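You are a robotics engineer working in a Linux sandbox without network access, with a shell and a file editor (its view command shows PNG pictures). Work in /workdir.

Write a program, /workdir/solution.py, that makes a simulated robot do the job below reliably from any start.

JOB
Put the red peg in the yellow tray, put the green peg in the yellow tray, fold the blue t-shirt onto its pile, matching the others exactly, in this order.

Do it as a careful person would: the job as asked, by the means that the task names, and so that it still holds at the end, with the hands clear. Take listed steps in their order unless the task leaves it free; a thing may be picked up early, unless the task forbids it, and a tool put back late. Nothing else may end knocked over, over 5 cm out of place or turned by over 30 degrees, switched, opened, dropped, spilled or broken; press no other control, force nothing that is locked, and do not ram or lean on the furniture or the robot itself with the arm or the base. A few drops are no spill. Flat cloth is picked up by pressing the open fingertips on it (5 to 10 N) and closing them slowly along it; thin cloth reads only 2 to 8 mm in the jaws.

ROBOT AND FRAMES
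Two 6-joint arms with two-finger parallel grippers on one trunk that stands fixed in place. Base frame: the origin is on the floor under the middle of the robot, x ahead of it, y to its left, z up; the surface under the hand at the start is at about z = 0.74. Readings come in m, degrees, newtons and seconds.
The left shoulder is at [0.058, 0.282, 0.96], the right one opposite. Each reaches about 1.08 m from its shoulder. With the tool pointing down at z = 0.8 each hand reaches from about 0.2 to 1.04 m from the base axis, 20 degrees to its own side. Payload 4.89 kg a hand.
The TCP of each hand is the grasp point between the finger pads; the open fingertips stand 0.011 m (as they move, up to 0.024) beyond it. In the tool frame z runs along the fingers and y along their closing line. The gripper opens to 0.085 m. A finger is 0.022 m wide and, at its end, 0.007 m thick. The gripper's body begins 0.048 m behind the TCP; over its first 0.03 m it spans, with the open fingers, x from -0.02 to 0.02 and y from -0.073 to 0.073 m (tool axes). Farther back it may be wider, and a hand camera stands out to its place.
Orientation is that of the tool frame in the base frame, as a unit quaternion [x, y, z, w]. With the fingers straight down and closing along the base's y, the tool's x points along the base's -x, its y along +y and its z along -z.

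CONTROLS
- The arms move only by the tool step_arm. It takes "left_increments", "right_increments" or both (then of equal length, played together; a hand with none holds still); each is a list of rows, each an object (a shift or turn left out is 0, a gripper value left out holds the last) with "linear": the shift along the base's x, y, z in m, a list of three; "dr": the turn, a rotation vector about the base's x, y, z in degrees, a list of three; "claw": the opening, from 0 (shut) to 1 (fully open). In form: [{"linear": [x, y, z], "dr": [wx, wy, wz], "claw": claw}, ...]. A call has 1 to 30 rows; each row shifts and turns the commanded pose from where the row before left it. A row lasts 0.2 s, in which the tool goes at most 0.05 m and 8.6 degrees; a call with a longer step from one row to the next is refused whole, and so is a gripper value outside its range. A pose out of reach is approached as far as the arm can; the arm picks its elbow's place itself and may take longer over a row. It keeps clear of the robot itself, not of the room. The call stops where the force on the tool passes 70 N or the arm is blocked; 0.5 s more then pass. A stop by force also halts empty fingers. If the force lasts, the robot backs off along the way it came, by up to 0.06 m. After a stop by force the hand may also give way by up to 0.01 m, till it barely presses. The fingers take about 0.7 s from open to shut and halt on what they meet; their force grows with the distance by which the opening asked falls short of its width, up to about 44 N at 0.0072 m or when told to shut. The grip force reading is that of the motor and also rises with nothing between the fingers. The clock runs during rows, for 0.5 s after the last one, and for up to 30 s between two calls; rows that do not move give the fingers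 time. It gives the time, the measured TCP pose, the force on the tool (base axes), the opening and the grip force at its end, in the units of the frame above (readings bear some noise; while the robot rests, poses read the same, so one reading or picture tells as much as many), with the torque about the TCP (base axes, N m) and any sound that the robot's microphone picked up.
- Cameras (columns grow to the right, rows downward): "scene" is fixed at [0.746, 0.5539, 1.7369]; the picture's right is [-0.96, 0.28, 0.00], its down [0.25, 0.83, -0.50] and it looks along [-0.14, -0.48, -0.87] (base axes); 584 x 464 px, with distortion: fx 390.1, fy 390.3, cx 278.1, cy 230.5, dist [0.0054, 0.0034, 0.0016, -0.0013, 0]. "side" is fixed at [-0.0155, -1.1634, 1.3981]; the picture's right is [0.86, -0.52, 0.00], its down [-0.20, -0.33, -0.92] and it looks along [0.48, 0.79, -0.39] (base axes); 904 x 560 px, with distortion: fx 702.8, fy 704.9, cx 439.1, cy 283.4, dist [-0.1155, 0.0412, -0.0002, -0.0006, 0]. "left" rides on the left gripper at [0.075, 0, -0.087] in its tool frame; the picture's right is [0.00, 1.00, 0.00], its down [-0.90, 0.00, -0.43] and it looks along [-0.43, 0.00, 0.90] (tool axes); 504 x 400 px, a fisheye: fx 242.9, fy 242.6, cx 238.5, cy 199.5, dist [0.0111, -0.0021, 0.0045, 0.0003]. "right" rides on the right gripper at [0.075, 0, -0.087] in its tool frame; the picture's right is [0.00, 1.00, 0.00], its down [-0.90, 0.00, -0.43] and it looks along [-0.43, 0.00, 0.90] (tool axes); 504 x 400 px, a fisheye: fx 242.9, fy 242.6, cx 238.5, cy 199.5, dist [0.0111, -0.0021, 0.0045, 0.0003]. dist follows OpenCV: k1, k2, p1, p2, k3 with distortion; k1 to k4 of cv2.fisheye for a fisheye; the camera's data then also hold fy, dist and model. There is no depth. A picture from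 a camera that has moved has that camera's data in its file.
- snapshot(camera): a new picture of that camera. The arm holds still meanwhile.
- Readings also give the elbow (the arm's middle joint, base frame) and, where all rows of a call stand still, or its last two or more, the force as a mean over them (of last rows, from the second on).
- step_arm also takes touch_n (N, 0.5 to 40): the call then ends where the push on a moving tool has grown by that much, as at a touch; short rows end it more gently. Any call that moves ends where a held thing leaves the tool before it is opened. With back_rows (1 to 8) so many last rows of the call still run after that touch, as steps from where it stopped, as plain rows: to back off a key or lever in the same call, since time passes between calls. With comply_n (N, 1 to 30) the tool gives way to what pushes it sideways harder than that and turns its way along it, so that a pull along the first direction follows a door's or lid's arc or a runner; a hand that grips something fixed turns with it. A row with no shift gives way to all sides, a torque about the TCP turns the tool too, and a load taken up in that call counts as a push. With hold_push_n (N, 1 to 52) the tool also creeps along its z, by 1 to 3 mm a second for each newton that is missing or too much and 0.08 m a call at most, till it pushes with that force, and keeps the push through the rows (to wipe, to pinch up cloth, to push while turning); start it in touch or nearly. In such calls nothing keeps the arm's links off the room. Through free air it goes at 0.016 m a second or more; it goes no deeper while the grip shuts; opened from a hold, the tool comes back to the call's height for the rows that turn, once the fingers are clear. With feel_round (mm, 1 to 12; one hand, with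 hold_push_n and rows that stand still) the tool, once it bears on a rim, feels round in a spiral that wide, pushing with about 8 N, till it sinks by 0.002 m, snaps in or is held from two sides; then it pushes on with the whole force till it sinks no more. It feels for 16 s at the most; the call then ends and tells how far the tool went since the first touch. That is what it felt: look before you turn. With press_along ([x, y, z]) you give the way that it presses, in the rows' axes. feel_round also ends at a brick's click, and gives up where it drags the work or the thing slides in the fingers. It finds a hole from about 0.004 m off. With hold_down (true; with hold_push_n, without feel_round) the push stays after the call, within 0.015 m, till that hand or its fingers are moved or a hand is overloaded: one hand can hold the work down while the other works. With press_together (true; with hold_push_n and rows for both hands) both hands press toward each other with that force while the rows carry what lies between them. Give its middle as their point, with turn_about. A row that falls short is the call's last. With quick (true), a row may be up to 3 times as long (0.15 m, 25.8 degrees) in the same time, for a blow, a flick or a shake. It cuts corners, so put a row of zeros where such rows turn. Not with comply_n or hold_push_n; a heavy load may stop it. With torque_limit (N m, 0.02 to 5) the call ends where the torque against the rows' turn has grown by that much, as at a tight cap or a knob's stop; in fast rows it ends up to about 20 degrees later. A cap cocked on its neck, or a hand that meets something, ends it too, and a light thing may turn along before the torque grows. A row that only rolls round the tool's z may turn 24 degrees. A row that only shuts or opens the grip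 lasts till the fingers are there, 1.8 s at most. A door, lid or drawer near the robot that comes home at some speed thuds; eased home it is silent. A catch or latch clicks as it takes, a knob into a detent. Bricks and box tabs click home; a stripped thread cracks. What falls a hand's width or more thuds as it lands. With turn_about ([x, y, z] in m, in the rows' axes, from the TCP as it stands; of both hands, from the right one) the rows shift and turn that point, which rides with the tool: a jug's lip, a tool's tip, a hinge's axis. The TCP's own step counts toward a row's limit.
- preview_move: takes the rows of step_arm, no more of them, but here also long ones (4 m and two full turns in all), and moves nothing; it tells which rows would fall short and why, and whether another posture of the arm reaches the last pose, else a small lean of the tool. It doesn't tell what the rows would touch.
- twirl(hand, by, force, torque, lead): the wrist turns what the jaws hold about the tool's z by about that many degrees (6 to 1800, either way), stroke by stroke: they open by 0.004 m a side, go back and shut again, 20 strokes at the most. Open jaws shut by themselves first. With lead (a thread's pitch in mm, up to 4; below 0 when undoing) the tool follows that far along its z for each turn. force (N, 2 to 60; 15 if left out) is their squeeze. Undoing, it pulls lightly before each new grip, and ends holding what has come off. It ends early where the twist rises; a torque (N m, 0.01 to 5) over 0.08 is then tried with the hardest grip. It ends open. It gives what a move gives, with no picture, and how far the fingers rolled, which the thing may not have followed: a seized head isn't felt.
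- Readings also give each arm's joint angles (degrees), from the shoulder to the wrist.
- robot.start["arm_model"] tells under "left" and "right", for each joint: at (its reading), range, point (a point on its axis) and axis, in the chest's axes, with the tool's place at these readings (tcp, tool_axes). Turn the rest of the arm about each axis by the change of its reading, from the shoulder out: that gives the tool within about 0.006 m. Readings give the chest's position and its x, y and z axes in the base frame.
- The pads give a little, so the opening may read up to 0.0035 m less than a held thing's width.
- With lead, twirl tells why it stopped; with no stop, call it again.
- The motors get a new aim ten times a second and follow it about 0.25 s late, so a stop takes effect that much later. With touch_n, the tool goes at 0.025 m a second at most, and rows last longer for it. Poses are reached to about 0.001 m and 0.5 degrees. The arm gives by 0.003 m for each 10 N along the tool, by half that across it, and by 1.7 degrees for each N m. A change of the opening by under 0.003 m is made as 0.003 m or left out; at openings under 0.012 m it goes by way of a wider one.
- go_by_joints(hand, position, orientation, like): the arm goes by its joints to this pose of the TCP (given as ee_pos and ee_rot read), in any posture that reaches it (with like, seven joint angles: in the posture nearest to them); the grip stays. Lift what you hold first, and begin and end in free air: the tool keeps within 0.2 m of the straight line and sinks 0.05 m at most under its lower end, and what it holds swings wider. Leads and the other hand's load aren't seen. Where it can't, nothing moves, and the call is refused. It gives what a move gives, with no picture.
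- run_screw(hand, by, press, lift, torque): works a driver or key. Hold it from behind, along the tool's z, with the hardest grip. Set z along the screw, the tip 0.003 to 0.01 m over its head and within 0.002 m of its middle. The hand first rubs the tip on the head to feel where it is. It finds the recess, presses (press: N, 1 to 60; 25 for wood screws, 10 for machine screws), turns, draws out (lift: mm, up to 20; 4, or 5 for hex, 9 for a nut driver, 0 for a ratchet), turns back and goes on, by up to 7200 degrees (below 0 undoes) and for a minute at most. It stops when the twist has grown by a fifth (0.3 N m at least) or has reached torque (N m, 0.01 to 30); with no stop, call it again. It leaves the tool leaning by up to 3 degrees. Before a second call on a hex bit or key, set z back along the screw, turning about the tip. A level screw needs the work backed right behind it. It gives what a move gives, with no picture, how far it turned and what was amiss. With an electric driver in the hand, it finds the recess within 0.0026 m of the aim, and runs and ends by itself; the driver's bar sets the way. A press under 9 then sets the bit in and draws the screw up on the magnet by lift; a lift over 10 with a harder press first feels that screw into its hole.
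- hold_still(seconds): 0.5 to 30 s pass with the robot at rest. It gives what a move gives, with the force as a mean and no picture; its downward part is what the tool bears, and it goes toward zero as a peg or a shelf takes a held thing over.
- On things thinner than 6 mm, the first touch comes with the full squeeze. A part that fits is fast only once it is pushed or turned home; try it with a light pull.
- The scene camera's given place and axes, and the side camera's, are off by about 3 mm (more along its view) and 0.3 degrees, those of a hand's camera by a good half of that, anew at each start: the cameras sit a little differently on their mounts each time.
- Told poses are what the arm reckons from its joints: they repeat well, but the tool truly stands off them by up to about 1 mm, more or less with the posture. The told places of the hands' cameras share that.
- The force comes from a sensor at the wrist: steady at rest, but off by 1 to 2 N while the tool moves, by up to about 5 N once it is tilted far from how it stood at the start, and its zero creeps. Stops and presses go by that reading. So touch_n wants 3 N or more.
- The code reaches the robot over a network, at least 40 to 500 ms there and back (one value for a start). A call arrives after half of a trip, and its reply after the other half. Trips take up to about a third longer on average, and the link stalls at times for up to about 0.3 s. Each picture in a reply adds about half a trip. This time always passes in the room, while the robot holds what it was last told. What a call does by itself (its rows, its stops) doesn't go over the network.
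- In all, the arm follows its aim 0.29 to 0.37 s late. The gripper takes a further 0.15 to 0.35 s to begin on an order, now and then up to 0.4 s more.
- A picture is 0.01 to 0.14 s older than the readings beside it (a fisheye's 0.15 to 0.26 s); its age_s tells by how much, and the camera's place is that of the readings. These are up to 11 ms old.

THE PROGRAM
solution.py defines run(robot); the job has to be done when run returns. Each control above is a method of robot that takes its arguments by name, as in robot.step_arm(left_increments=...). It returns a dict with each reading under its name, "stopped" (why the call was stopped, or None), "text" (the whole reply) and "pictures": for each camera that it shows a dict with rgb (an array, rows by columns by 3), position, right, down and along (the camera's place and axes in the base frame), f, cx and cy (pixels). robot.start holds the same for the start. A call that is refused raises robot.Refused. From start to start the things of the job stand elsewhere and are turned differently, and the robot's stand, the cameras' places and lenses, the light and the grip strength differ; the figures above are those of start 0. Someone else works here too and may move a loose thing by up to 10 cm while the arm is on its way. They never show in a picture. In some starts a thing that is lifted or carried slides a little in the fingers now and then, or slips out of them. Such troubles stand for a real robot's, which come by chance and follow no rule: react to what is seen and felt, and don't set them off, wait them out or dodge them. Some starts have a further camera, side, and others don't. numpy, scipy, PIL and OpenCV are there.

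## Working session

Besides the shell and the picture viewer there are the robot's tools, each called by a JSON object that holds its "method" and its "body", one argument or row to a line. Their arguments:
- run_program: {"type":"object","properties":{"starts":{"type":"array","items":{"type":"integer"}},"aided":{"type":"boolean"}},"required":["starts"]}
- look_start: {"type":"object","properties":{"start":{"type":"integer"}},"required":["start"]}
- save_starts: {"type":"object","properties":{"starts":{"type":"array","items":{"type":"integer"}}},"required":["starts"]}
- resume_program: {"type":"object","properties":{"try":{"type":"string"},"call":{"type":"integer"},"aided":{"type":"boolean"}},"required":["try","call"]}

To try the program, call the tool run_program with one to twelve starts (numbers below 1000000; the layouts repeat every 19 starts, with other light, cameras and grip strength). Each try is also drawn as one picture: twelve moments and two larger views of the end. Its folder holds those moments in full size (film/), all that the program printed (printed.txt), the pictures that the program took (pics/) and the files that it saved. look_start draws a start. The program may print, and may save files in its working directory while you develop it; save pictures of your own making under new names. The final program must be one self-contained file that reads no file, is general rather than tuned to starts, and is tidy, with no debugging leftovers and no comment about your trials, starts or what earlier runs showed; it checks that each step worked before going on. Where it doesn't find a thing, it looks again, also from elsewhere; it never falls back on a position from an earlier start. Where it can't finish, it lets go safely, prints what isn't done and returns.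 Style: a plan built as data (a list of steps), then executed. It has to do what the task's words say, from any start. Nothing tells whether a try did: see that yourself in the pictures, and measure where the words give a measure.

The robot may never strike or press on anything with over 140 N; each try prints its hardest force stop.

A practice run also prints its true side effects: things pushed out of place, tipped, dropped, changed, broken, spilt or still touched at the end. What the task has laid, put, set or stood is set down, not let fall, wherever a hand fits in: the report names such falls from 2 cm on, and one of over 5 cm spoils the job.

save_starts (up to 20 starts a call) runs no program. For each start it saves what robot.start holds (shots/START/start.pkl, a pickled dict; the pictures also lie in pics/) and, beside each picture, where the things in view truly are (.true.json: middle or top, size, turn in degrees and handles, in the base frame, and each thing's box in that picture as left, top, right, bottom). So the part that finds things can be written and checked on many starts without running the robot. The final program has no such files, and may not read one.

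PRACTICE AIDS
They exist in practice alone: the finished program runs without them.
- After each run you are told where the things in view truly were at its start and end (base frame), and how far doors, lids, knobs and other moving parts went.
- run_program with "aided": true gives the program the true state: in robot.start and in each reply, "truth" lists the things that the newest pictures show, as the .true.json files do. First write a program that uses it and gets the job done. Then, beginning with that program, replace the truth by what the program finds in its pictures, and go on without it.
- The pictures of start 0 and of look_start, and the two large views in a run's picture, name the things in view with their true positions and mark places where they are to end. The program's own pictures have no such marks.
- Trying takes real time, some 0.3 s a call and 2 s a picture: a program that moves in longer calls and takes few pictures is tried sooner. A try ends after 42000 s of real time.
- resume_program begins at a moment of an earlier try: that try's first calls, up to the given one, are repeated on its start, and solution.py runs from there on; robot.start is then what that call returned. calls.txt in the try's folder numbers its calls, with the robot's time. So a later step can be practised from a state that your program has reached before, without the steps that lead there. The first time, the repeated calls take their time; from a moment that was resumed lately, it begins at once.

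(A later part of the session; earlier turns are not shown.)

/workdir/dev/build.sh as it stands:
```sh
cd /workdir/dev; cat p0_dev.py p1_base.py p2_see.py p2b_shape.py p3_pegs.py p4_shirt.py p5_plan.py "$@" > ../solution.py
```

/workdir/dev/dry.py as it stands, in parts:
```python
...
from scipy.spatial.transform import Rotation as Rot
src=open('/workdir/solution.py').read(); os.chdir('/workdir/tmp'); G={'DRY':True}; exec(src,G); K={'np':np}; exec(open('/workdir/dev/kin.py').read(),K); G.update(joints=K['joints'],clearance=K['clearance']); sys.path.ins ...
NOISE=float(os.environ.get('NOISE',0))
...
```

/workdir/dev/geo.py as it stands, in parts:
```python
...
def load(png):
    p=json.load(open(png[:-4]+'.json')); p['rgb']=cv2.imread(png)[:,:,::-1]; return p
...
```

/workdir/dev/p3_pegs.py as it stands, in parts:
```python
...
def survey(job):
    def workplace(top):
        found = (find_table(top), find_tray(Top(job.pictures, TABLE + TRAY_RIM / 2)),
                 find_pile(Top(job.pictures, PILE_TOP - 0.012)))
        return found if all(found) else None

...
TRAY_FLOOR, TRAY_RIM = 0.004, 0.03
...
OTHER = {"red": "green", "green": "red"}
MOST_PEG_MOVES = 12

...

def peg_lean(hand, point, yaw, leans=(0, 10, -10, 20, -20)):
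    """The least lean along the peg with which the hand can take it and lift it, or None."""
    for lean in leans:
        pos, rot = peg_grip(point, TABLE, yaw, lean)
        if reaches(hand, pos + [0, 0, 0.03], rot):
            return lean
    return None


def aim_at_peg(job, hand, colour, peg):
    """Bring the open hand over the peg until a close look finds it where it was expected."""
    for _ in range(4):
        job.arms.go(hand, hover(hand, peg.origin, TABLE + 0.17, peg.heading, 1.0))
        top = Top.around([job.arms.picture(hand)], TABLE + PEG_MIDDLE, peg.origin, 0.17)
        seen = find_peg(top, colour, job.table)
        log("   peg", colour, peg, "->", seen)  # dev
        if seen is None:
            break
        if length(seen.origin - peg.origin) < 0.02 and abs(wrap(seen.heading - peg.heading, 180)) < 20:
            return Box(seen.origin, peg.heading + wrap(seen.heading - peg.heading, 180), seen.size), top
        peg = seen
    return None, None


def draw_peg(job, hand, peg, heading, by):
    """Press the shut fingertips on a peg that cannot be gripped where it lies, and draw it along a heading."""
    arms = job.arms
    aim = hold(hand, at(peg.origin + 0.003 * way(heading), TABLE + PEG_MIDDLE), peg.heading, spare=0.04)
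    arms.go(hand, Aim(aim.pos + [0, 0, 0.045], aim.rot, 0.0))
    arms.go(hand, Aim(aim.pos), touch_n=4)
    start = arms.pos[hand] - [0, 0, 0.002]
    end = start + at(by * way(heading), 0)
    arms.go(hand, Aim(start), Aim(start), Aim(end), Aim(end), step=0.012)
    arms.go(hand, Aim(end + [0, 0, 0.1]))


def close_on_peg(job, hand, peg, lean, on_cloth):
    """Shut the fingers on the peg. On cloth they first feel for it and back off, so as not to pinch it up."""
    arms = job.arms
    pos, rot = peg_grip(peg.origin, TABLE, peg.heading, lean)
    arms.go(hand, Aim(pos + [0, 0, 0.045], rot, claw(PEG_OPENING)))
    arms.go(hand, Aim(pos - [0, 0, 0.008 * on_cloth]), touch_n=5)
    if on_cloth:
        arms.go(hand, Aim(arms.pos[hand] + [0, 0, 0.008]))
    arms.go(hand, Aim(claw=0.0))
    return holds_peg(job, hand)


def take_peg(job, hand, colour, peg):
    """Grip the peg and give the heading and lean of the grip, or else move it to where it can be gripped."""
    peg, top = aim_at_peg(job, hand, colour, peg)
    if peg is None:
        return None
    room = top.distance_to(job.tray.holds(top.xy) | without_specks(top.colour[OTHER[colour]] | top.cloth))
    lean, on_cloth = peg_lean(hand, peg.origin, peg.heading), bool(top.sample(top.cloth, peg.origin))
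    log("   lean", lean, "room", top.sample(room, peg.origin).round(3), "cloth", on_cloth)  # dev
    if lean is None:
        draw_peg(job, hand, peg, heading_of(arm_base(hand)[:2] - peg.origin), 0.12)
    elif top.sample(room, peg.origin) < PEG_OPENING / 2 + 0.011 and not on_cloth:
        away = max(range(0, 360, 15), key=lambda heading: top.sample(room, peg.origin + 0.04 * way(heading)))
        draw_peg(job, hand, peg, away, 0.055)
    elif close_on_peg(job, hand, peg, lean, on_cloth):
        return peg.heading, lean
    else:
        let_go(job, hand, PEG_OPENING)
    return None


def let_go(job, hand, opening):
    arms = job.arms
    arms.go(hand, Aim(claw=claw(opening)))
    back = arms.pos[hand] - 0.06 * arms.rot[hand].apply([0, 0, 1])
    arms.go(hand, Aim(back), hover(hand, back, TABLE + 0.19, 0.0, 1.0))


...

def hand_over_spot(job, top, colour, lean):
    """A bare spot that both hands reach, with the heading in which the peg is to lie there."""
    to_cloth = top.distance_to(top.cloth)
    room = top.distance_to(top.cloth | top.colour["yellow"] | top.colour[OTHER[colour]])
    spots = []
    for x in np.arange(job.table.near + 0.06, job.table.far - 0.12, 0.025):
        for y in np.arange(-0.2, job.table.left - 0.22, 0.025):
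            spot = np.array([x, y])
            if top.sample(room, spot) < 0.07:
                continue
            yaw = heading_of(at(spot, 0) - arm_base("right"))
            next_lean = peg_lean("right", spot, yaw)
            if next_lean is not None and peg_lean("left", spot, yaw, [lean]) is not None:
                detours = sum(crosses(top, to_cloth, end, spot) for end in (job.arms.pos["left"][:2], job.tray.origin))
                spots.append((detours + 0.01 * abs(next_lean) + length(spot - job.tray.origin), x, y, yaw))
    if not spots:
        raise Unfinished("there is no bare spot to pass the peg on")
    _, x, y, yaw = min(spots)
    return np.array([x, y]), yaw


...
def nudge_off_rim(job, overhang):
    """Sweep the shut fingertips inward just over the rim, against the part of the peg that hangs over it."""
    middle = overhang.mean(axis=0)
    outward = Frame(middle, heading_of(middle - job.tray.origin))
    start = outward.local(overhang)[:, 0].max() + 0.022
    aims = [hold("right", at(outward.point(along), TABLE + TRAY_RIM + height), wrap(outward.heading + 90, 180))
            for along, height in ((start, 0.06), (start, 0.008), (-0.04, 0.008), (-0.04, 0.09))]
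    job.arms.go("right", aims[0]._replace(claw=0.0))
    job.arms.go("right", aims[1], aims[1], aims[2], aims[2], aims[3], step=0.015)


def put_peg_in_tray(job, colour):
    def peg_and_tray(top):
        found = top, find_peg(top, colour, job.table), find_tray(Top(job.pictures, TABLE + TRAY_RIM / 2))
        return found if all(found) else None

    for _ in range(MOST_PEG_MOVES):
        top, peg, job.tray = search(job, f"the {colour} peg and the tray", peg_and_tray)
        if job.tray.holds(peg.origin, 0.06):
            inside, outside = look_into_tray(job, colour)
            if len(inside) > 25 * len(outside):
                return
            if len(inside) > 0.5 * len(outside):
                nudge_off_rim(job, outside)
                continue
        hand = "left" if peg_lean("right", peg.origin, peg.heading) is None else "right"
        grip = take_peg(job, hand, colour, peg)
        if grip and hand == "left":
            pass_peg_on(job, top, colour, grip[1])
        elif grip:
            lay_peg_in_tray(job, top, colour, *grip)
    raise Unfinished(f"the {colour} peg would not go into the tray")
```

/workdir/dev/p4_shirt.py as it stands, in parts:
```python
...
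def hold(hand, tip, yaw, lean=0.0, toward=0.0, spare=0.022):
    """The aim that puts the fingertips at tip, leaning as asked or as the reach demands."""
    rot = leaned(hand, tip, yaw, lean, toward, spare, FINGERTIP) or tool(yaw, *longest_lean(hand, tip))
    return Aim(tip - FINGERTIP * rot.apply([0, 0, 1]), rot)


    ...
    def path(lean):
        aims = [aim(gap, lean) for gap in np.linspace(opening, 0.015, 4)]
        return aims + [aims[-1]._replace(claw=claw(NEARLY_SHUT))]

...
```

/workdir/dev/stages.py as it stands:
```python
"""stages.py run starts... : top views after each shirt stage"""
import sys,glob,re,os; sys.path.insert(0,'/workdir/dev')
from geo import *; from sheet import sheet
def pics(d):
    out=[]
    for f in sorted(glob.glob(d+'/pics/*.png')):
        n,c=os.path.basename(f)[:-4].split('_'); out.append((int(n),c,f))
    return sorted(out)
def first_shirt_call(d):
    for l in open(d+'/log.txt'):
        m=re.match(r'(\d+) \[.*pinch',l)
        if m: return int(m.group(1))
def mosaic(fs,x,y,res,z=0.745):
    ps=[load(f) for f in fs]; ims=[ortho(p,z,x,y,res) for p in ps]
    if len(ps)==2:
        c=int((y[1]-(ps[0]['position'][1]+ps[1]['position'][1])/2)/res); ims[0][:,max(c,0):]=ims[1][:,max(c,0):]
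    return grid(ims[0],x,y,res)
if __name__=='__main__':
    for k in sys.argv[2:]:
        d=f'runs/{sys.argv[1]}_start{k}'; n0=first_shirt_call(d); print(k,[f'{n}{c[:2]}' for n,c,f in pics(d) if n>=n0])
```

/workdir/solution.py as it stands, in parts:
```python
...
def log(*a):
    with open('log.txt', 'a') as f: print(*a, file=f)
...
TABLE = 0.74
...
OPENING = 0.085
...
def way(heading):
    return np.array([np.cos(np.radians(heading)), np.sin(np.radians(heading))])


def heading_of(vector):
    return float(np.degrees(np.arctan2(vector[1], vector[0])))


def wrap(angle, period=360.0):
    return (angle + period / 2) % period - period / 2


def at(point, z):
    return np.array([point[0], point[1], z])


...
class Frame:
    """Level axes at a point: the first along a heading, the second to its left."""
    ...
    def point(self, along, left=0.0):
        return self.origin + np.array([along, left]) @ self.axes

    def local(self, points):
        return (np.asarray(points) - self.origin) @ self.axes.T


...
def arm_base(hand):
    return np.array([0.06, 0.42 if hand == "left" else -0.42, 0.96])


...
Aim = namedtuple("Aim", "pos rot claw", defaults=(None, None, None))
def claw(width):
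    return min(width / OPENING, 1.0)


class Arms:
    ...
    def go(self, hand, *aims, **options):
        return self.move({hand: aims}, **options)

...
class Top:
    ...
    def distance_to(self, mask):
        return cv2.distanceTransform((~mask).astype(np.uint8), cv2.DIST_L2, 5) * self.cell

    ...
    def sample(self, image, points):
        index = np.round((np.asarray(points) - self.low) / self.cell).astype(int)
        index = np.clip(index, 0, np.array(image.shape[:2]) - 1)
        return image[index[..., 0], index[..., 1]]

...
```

```bash
cd /workdir/dev; cp p3_pegs.py ../p3_pegs_036.txt; python3 - <<'E'
s=open('p3_pegs.py').read()
a=s.index('def draw_peg'); b=s.index('def close_on_peg')
s=s[:a]+'''def sweep(job, hand, line, start, end, height):
    """Take the shut fingertips along a line at this height, pushing what lies between start and end."""
    aims = [hold(hand, at(line.point(along), TABLE + height + rise), wrap(line.heading + 90, 180))
            for along, rise in ((start, 0.05), (start, 0), (end, 0), (end, 0.08))]
    job.arms.go(hand, aims[0]._replace(claw=0.0))
    job.arms.go(hand, aims[1], aims[1], aims[2], aims[2], aims[3], step=0.015)


def draw_near(job, hand, peg):
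    """Reach past a peg that lies too far away to be gripped, and draw it toward the arm."""
    outward = Frame(peg.origin, heading_of(peg.origin - arm_base(hand)[:2]))
    sweep(job, hand, outward, 0.035 + 0.025 * abs(way(peg.heading - outward.heading)[0]), -0.09, 0.007)


def draw_clear(job, hand, peg, top, room):
    """Grip a hemmed-in peg wherever the fingers have room, across it or else end to end, and draw it into the open."""
    def leeway(grip):
        frame, opening, _ = grip
        swept = [frame.point(x, y * (opening / 2 + 0.007)) for x in (-0.011, 0.011) for y in np.linspace(-1, 1, 7)]
        return min(top.sample(room, swept).min(), 0.008)

    arms = job.arms
    across = [(Frame(peg.point(along), peg.heading), 0.036, 0.003) for along in (0, -0.012, 0.012, -0.024, 0.024)]
    by_ends = [(Frame(peg.point(0, left), wrap(peg.heading + 90, 180)), OPENING, -0.006) for left in (0, -0.007, 0.007)]
    frame, opening, height = max(across + by_ends, key=leeway)
    away = max(range(0, 360, 15), key=lambda heading: top.sample(room, peg.origin + 0.04 * way(heading)))
    log("   clear", peg.local(frame.origin).round(3), opening, [round(float(leeway(g)), 3) for g in across + by_ends], away)  # dev
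    aim = hold(hand, at(frame.origin, TABLE + height), frame.heading)
    arms.go(hand, Aim(aim.pos + [0, 0, 0.055], aim.rot, claw(opening)))
    if arms.go(hand, Aim(aim.pos), touch_n=5):
        arms.go(hand, Aim(claw=claw(opening - 0.024)))
        arms.go(hand, Aim(aim.pos + at(0.05 * way(away), 0.002)), step=0.015)
    let_go(job, hand, opening)


'''+s[b:]
s=s.replace('''        draw_peg(job, hand, peg, heading_of(arm_base(hand)[:2] - peg.origin), 0.12)
''','''        draw_near(job, hand, peg)
''')
s=s.replace('''        away = max(range(0, 360, 15), key=lambda heading: top.sample(room, peg.origin + 0.04 * way(heading)))
        draw_peg(job, hand, peg, away, 0.055)
''','''        draw_clear(job, hand, peg, top, room)
''')
a=s.index('    start = outward.local(overhang)'); b=s.index('def put_peg_in_tray')
s=s[:a]+'''    sweep(job, "right", outward, outward.local(overhang)[:, 0].max() + 0.022, -0.04, TRAY_RIM + 0.008)


'''+s[b:]
s=s.replace('''next_lean = peg_lean("right", spot, yaw)''','''next_lean = peg_lean("right", spot + 0.015 * way(yaw), yaw)''')
s=s.replace('''        hand = "left" if peg_lean("right", peg.origin, peg.heading) is None else "right"
''','''        hand = "left" if peg.origin[1] > 0 and peg_lean("right", peg.origin, peg.heading) is None else "right"
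''')
s=s.replace("MOST_PEG_MOVES = 12","MOST_PEG_MOVES = 14")
open('p3_pegs.py','w').write(s)
E
sh build.sh; grep -n "FINGERTIP =" p4_shirt.py; cat vv.py | head -40
cat > hs.py <<'E'
import os,sys,glob; from vv import *
src=open('/workdir/solution.py').read(); os.chdir('/workdir/tmp'); G={}; exec(src,G)
class J: pass
done=set()
for d in sorted(glob.glob('/workdir/runs/0[23]*_start*'),reverse=True):
    r,s=os.path.basename(d).split('_start'); k=int(s)%19
    if k in done or r in('024','025','026','028','029','032','033'): continue
    f=sorted(glob.glob(d+'/pics/00[1-9]_*.png'))[:2]
    if len(f)<2: continue
    job=J(); job.pictures=[load(x) for x in f]; top=G['Top'](job.pictures,.745)
    job.table=G['find_table'](top); job.tray=G['find_tray'](G['Top'](job.pictures,.755))
    if job.table is None or job.tray is None: continue
    done.add(k); out=[]
    for c in('red','green'):
        peg=G['find_peg'](top,c,job.table); job.arms=J(); job.arms.pos={'left':np.append(peg.origin,0)}
        try:
            sp,yaw=G['hand_over_spot'](job,top,c,0); tc=top.distance_to(top.cloth)
            out.append((c,peg.origin.round(2).tolist(),sp.round(3).tolist(),G['peg_lean']('right',sp,yaw),[bool(G['crosses'](top,tc,e,sp)) for e in(peg.origin,job.tray.origin)]))
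        except Exception as e: out.append(repr(e))
    print(k,r,round(job.table.near,2),out)
E
python3 -W ignore hs.py | sort -n
```

```text
3:FINGERTIP = 0.0225  # how far the half open fingertips stand beyond the TCP
import sys; sys.path.insert(0,'/workdir/dev')
from stages import *
def P(r,s,n): return glob.glob(f'/workdir/runs/{r}_start{s}/pics/{n:03d}_*.png')[0]
def M(r,s,a): return mosaic([P(r,s,a),P(r,s,a+1)],(0.25,1.15),(-0.35,0.55),0.002)
def pile(r,s):
    for l in open(f'/workdir/runs/{r}_start{s}/log.txt'):
        if l.startswith('survey'): return [float(v) for v in re.findall(r'Box\(\[(.*?)\]',l)[1].split(',')]
def T(r,s,a,z=0.8,w=0.27):
    x,y=pile(r,s); return ortho(load(P(r,s,a)),z,(x-w,x+w),(y-w,y+w),0.001)
def B(r,s,a): return ortho(load(P(r,s,a)),0.765,(0.33,0.87),(-0.38,0.16),0.001)
def S(r,s,a,c=None,w=170):
    p=load(P(r,s,a))
    if c is None: c=(*pile(r,s),0.82)
    u,v=project(p,np.array(c)); im=cv2.copyMakeBorder(cv2.imread(P(r,s,a)),400,400,400,400,0)
    return im[int(v)+400-w:int(v)+400+w,int(u)+400-w:int(u)+400+w]
def snaps(r,s,stage):
    """(number, camera) of the pictures taken in a stage"""
    on=False; calls=[]; allc=[]
    for l in open(f'/workdir/runs/{r}_start{s}/log.txt'):
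        if l.startswith('STAGE'): on=l.split()[1]==stage
        m=re.match(r'(\d+) snap (\w+)',l)
        if m: allc.append((on,m.group(2)))
    ps=[p for p in pics(f'/workdir/runs/{r}_start{s}') if p[0]>0]
    ps=ps[len(ps)-len(allc):]
    return [(p[0],p[1]) for p,(o,c) in zip(ps,allc) if o]
def grid_of(ims,cols,w=500,out='/tmp/a.png'):
    import os
    if os.path.exists(out): os.remove(out)
    sheet(out,ims,cols,w)
def stage_tops(r,s,stages=('fold_first_side','fold_second_side','fold_in_half'),x=(0.28,1.05),y=(-0.35,0.55)):
    out=[]
    for st in stages:
        sn=snaps(r,s,st)
        out.append(mosaic([P(r,s,sn[0][0]),P(r,s,sn[1][0])],x,y,0.0015) if len(sn)>1 else np.zeros((513,600,3),'u1'))
    return out
def allsn(r,s):
    out=[]; st=None
    for l in open(f'/workdir/runs/{r}_start{s}/log.txt'):
        if l.startswith('STAGE'): st=l.split()[1]
        m=re.match(r'(\d+) snap (\w+)',l)
0 036 0.28 [('red', [0.7, 0.4], [0.842, -0.025], 0, [False, False]), ('green', [0.77, 0.42], [0.842, -0.025], 0, [False, False])]
1 036 0.25 [('red', [0.63, 0.48], [0.757, -0.125], 0, [False, False]), ('green', [0.41, 0.59], [0.857, 0.05], 10, [False, False])]
2 036 0.35 [('red', [0.62, 0.29], [0.857, 0.025], 10, [True, False]), ('green', [0.88, 0.21], [0.857, 0.025], 10, [False, False])]
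3 036 0.29 [('red', [0.68, 0.3], [0.78, -0.1], 0, [False, False]), ('green', [0.84, 0.26], [0.755, -0.125], 0, [False, False])]
4 035 0.4 [('red', [0.72, 0.44], [0.885, 0.075], 20, [False, False]), ('green', [0.91, 0.3], [0.885, 0.075], 20, [False, False])]
5 035 0.29 [('red', [0.69, 0.31], [0.752, -0.15], 0, [False, False]), ('green', [0.82, 0.29], [0.752, -0.15], 0, [False, False])]
6 036 0.23 [('red', [0.74, 0.28], [0.392, -0.2], 0, [True, True]), ('green', [0.55, 0.33], [0.317, -0.175], 0, [False, True])]
7 036 0.35 [('red', [0.71, 0.3], [0.837, -0.025], 0, [False, False]), ('green', [0.87, 0.24], [0.837, -0.025], 0, [False, False])]
8 036 0.35 [('red', [0.89, 0.23], [0.835, -0.025], 0, [False, False]), ('green', [0.75, 0.2], [0.835, -0.025], 0, [False, False])]
9 036 0.23 [('red', [0.68, 0.38], [0.82, -0.05], 0, [False, False]), ('green', [0.52, 0.36], [0.845, 0.05], 10, [False, False])]
10 035 0.35 [('red', [0.67, 0.5], [0.807, -0.05], 0, [False, False]), ('green', [0.7, 0.27], [0.832, -0.025], 0, [False, False])]
11 036 0.3 [('red', [0.47, 0.33], [0.832, -0.0], 0, [True, False]), ('green', [0.75, 0.33], [0.832, -0.0], 0, [False, False])]
12 036 0.29 [('red', [0.49, 0.4], [0.855, 0.1], 20, [False, False]), ('green', [0.67, 0.39], [0.78, -0.075], 0, [False, False])]
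13 036 0.35 [('red', [0.64, 0.34], [0.807, -0.075], 0, [False, False]), ('green', [0.76, 0.23], [0.807, -0.075], 0, [False, False])]
15 023 0.3 [('red', [0.57, 0.38], [0.785, -0.075], 0, [False, False]), ('green', [0.79, 0.38], [0.76, -0.125], 0, [False, False])]
16 035 0.4 [('red', [0.66, 0.27], [0.857, 0.025], 10, [False, False]), ('green', [0.84, 0.31], [0.857, 0.025], 10, [False, False])]
17 035 0.3 [('red', [0.52, 0.4], [0.785, -0.075], 0, [False, False]), ('green', [0.63, 0.36], [0.76, -0.125], 0, [False, False])]
18 035 0.25 [('red', [0.53, 0.33], [0.782, -0.075], 0, [False, False]), ('green', [0.52, 0.44], [0.782, -0.1], 0, [False, False])]
```

```bash
cd /workdir/dev; grep -n "spare" p4_shirt.py p2b_shape.py | cut -c1-170; sed -i "s#f=sorted(glob.glob(d+'/pics/00\[1-9\]_\*.png'))\[:2\]#f=sorted(glob.glob(d+'/pics/00[1-9]_*.png'))[2*(k==14):][:2]#" hs.py; python3 -W ignore hs.py | sort -n | sed -n 15p; head -12 ../runs/036_start1021/log.txt | cut -c1-200
```

```text
p4_shirt.py:12:def hold(hand, tip, yaw, lean=0.0, toward=0.0, spare=0.022):
p4_shirt.py:14:    rot = leaned(hand, tip, yaw, lean, toward, spare, FINGERTIP) or tool(yaw, *longest_lean(hand, tip))
p4_shirt.py:487:        rot = leaned("left", shoulder, 0, spare=0.01, beyond=FINGERTIP)
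14 036 0.41 [('red', [0.82, 0.35], [0.87, 0.025], 10, [False, True]), ('green', [0.8, 0.2], [0.87, 0.025], 10, [False, True])]
V ['cloth', 'rim']
STAGE survey
1 [overview<search<survey] t=2.8 rows=10 wall=8 stop=None | l [0.57, 0.249, 1.33] F [-1.0, 0.5, -0.2] w 0.0852 ff 0.2 | r [0.569, -0.33, 1.329] F [0.2, 0.0, 0.0] w 0.0852 ff 0.0
     T [[0.697, -0.18, 0.767], [0.657, -0.062, 0.75], [0.721, -0.264, 0.771], [0.693, 0.165, 0.741]] [0.829, -0.195, 0.742] 0.44 0.796 [[0.683, 0.174, 0.741], [0.504, 0.046, 0.751], [0.57, -0.385, 0.7
2 snap left
3 snap right
4 [overview<search<survey] t=4.7 rows=3 wall=5 stop=None | l [0.65, 0.13, 1.33] F [-1.4, 0.5, 0.0] w 0.0852 ff 0.1 | r [0.649, -0.45, 1.33] F [-0.4, -0.1, -0.6] w 0.0852 ff 0.1
5 snap left
6 snap right
survey [ 0.41   1.202  0.59  -1.   ] Box([0.9275, -0.5938], -90.0, [0.1325, 0.12]) Box([0.6578, -0.58], 1.1, [0.3471, 0.2751])
STAGE pegs
7 [overview<search<put_peg_in_tray] t=6.7 rows=3 wall=5 stop=None | l [0.57, 0.25, 1.33] F [-0.8, -0.2, 0.6] w 0.0852 ff 0.0 | r [0.57, -0.33, 1.33] F [0.0, 0.5, 0.1] w 0.0852 ff 0.1
```

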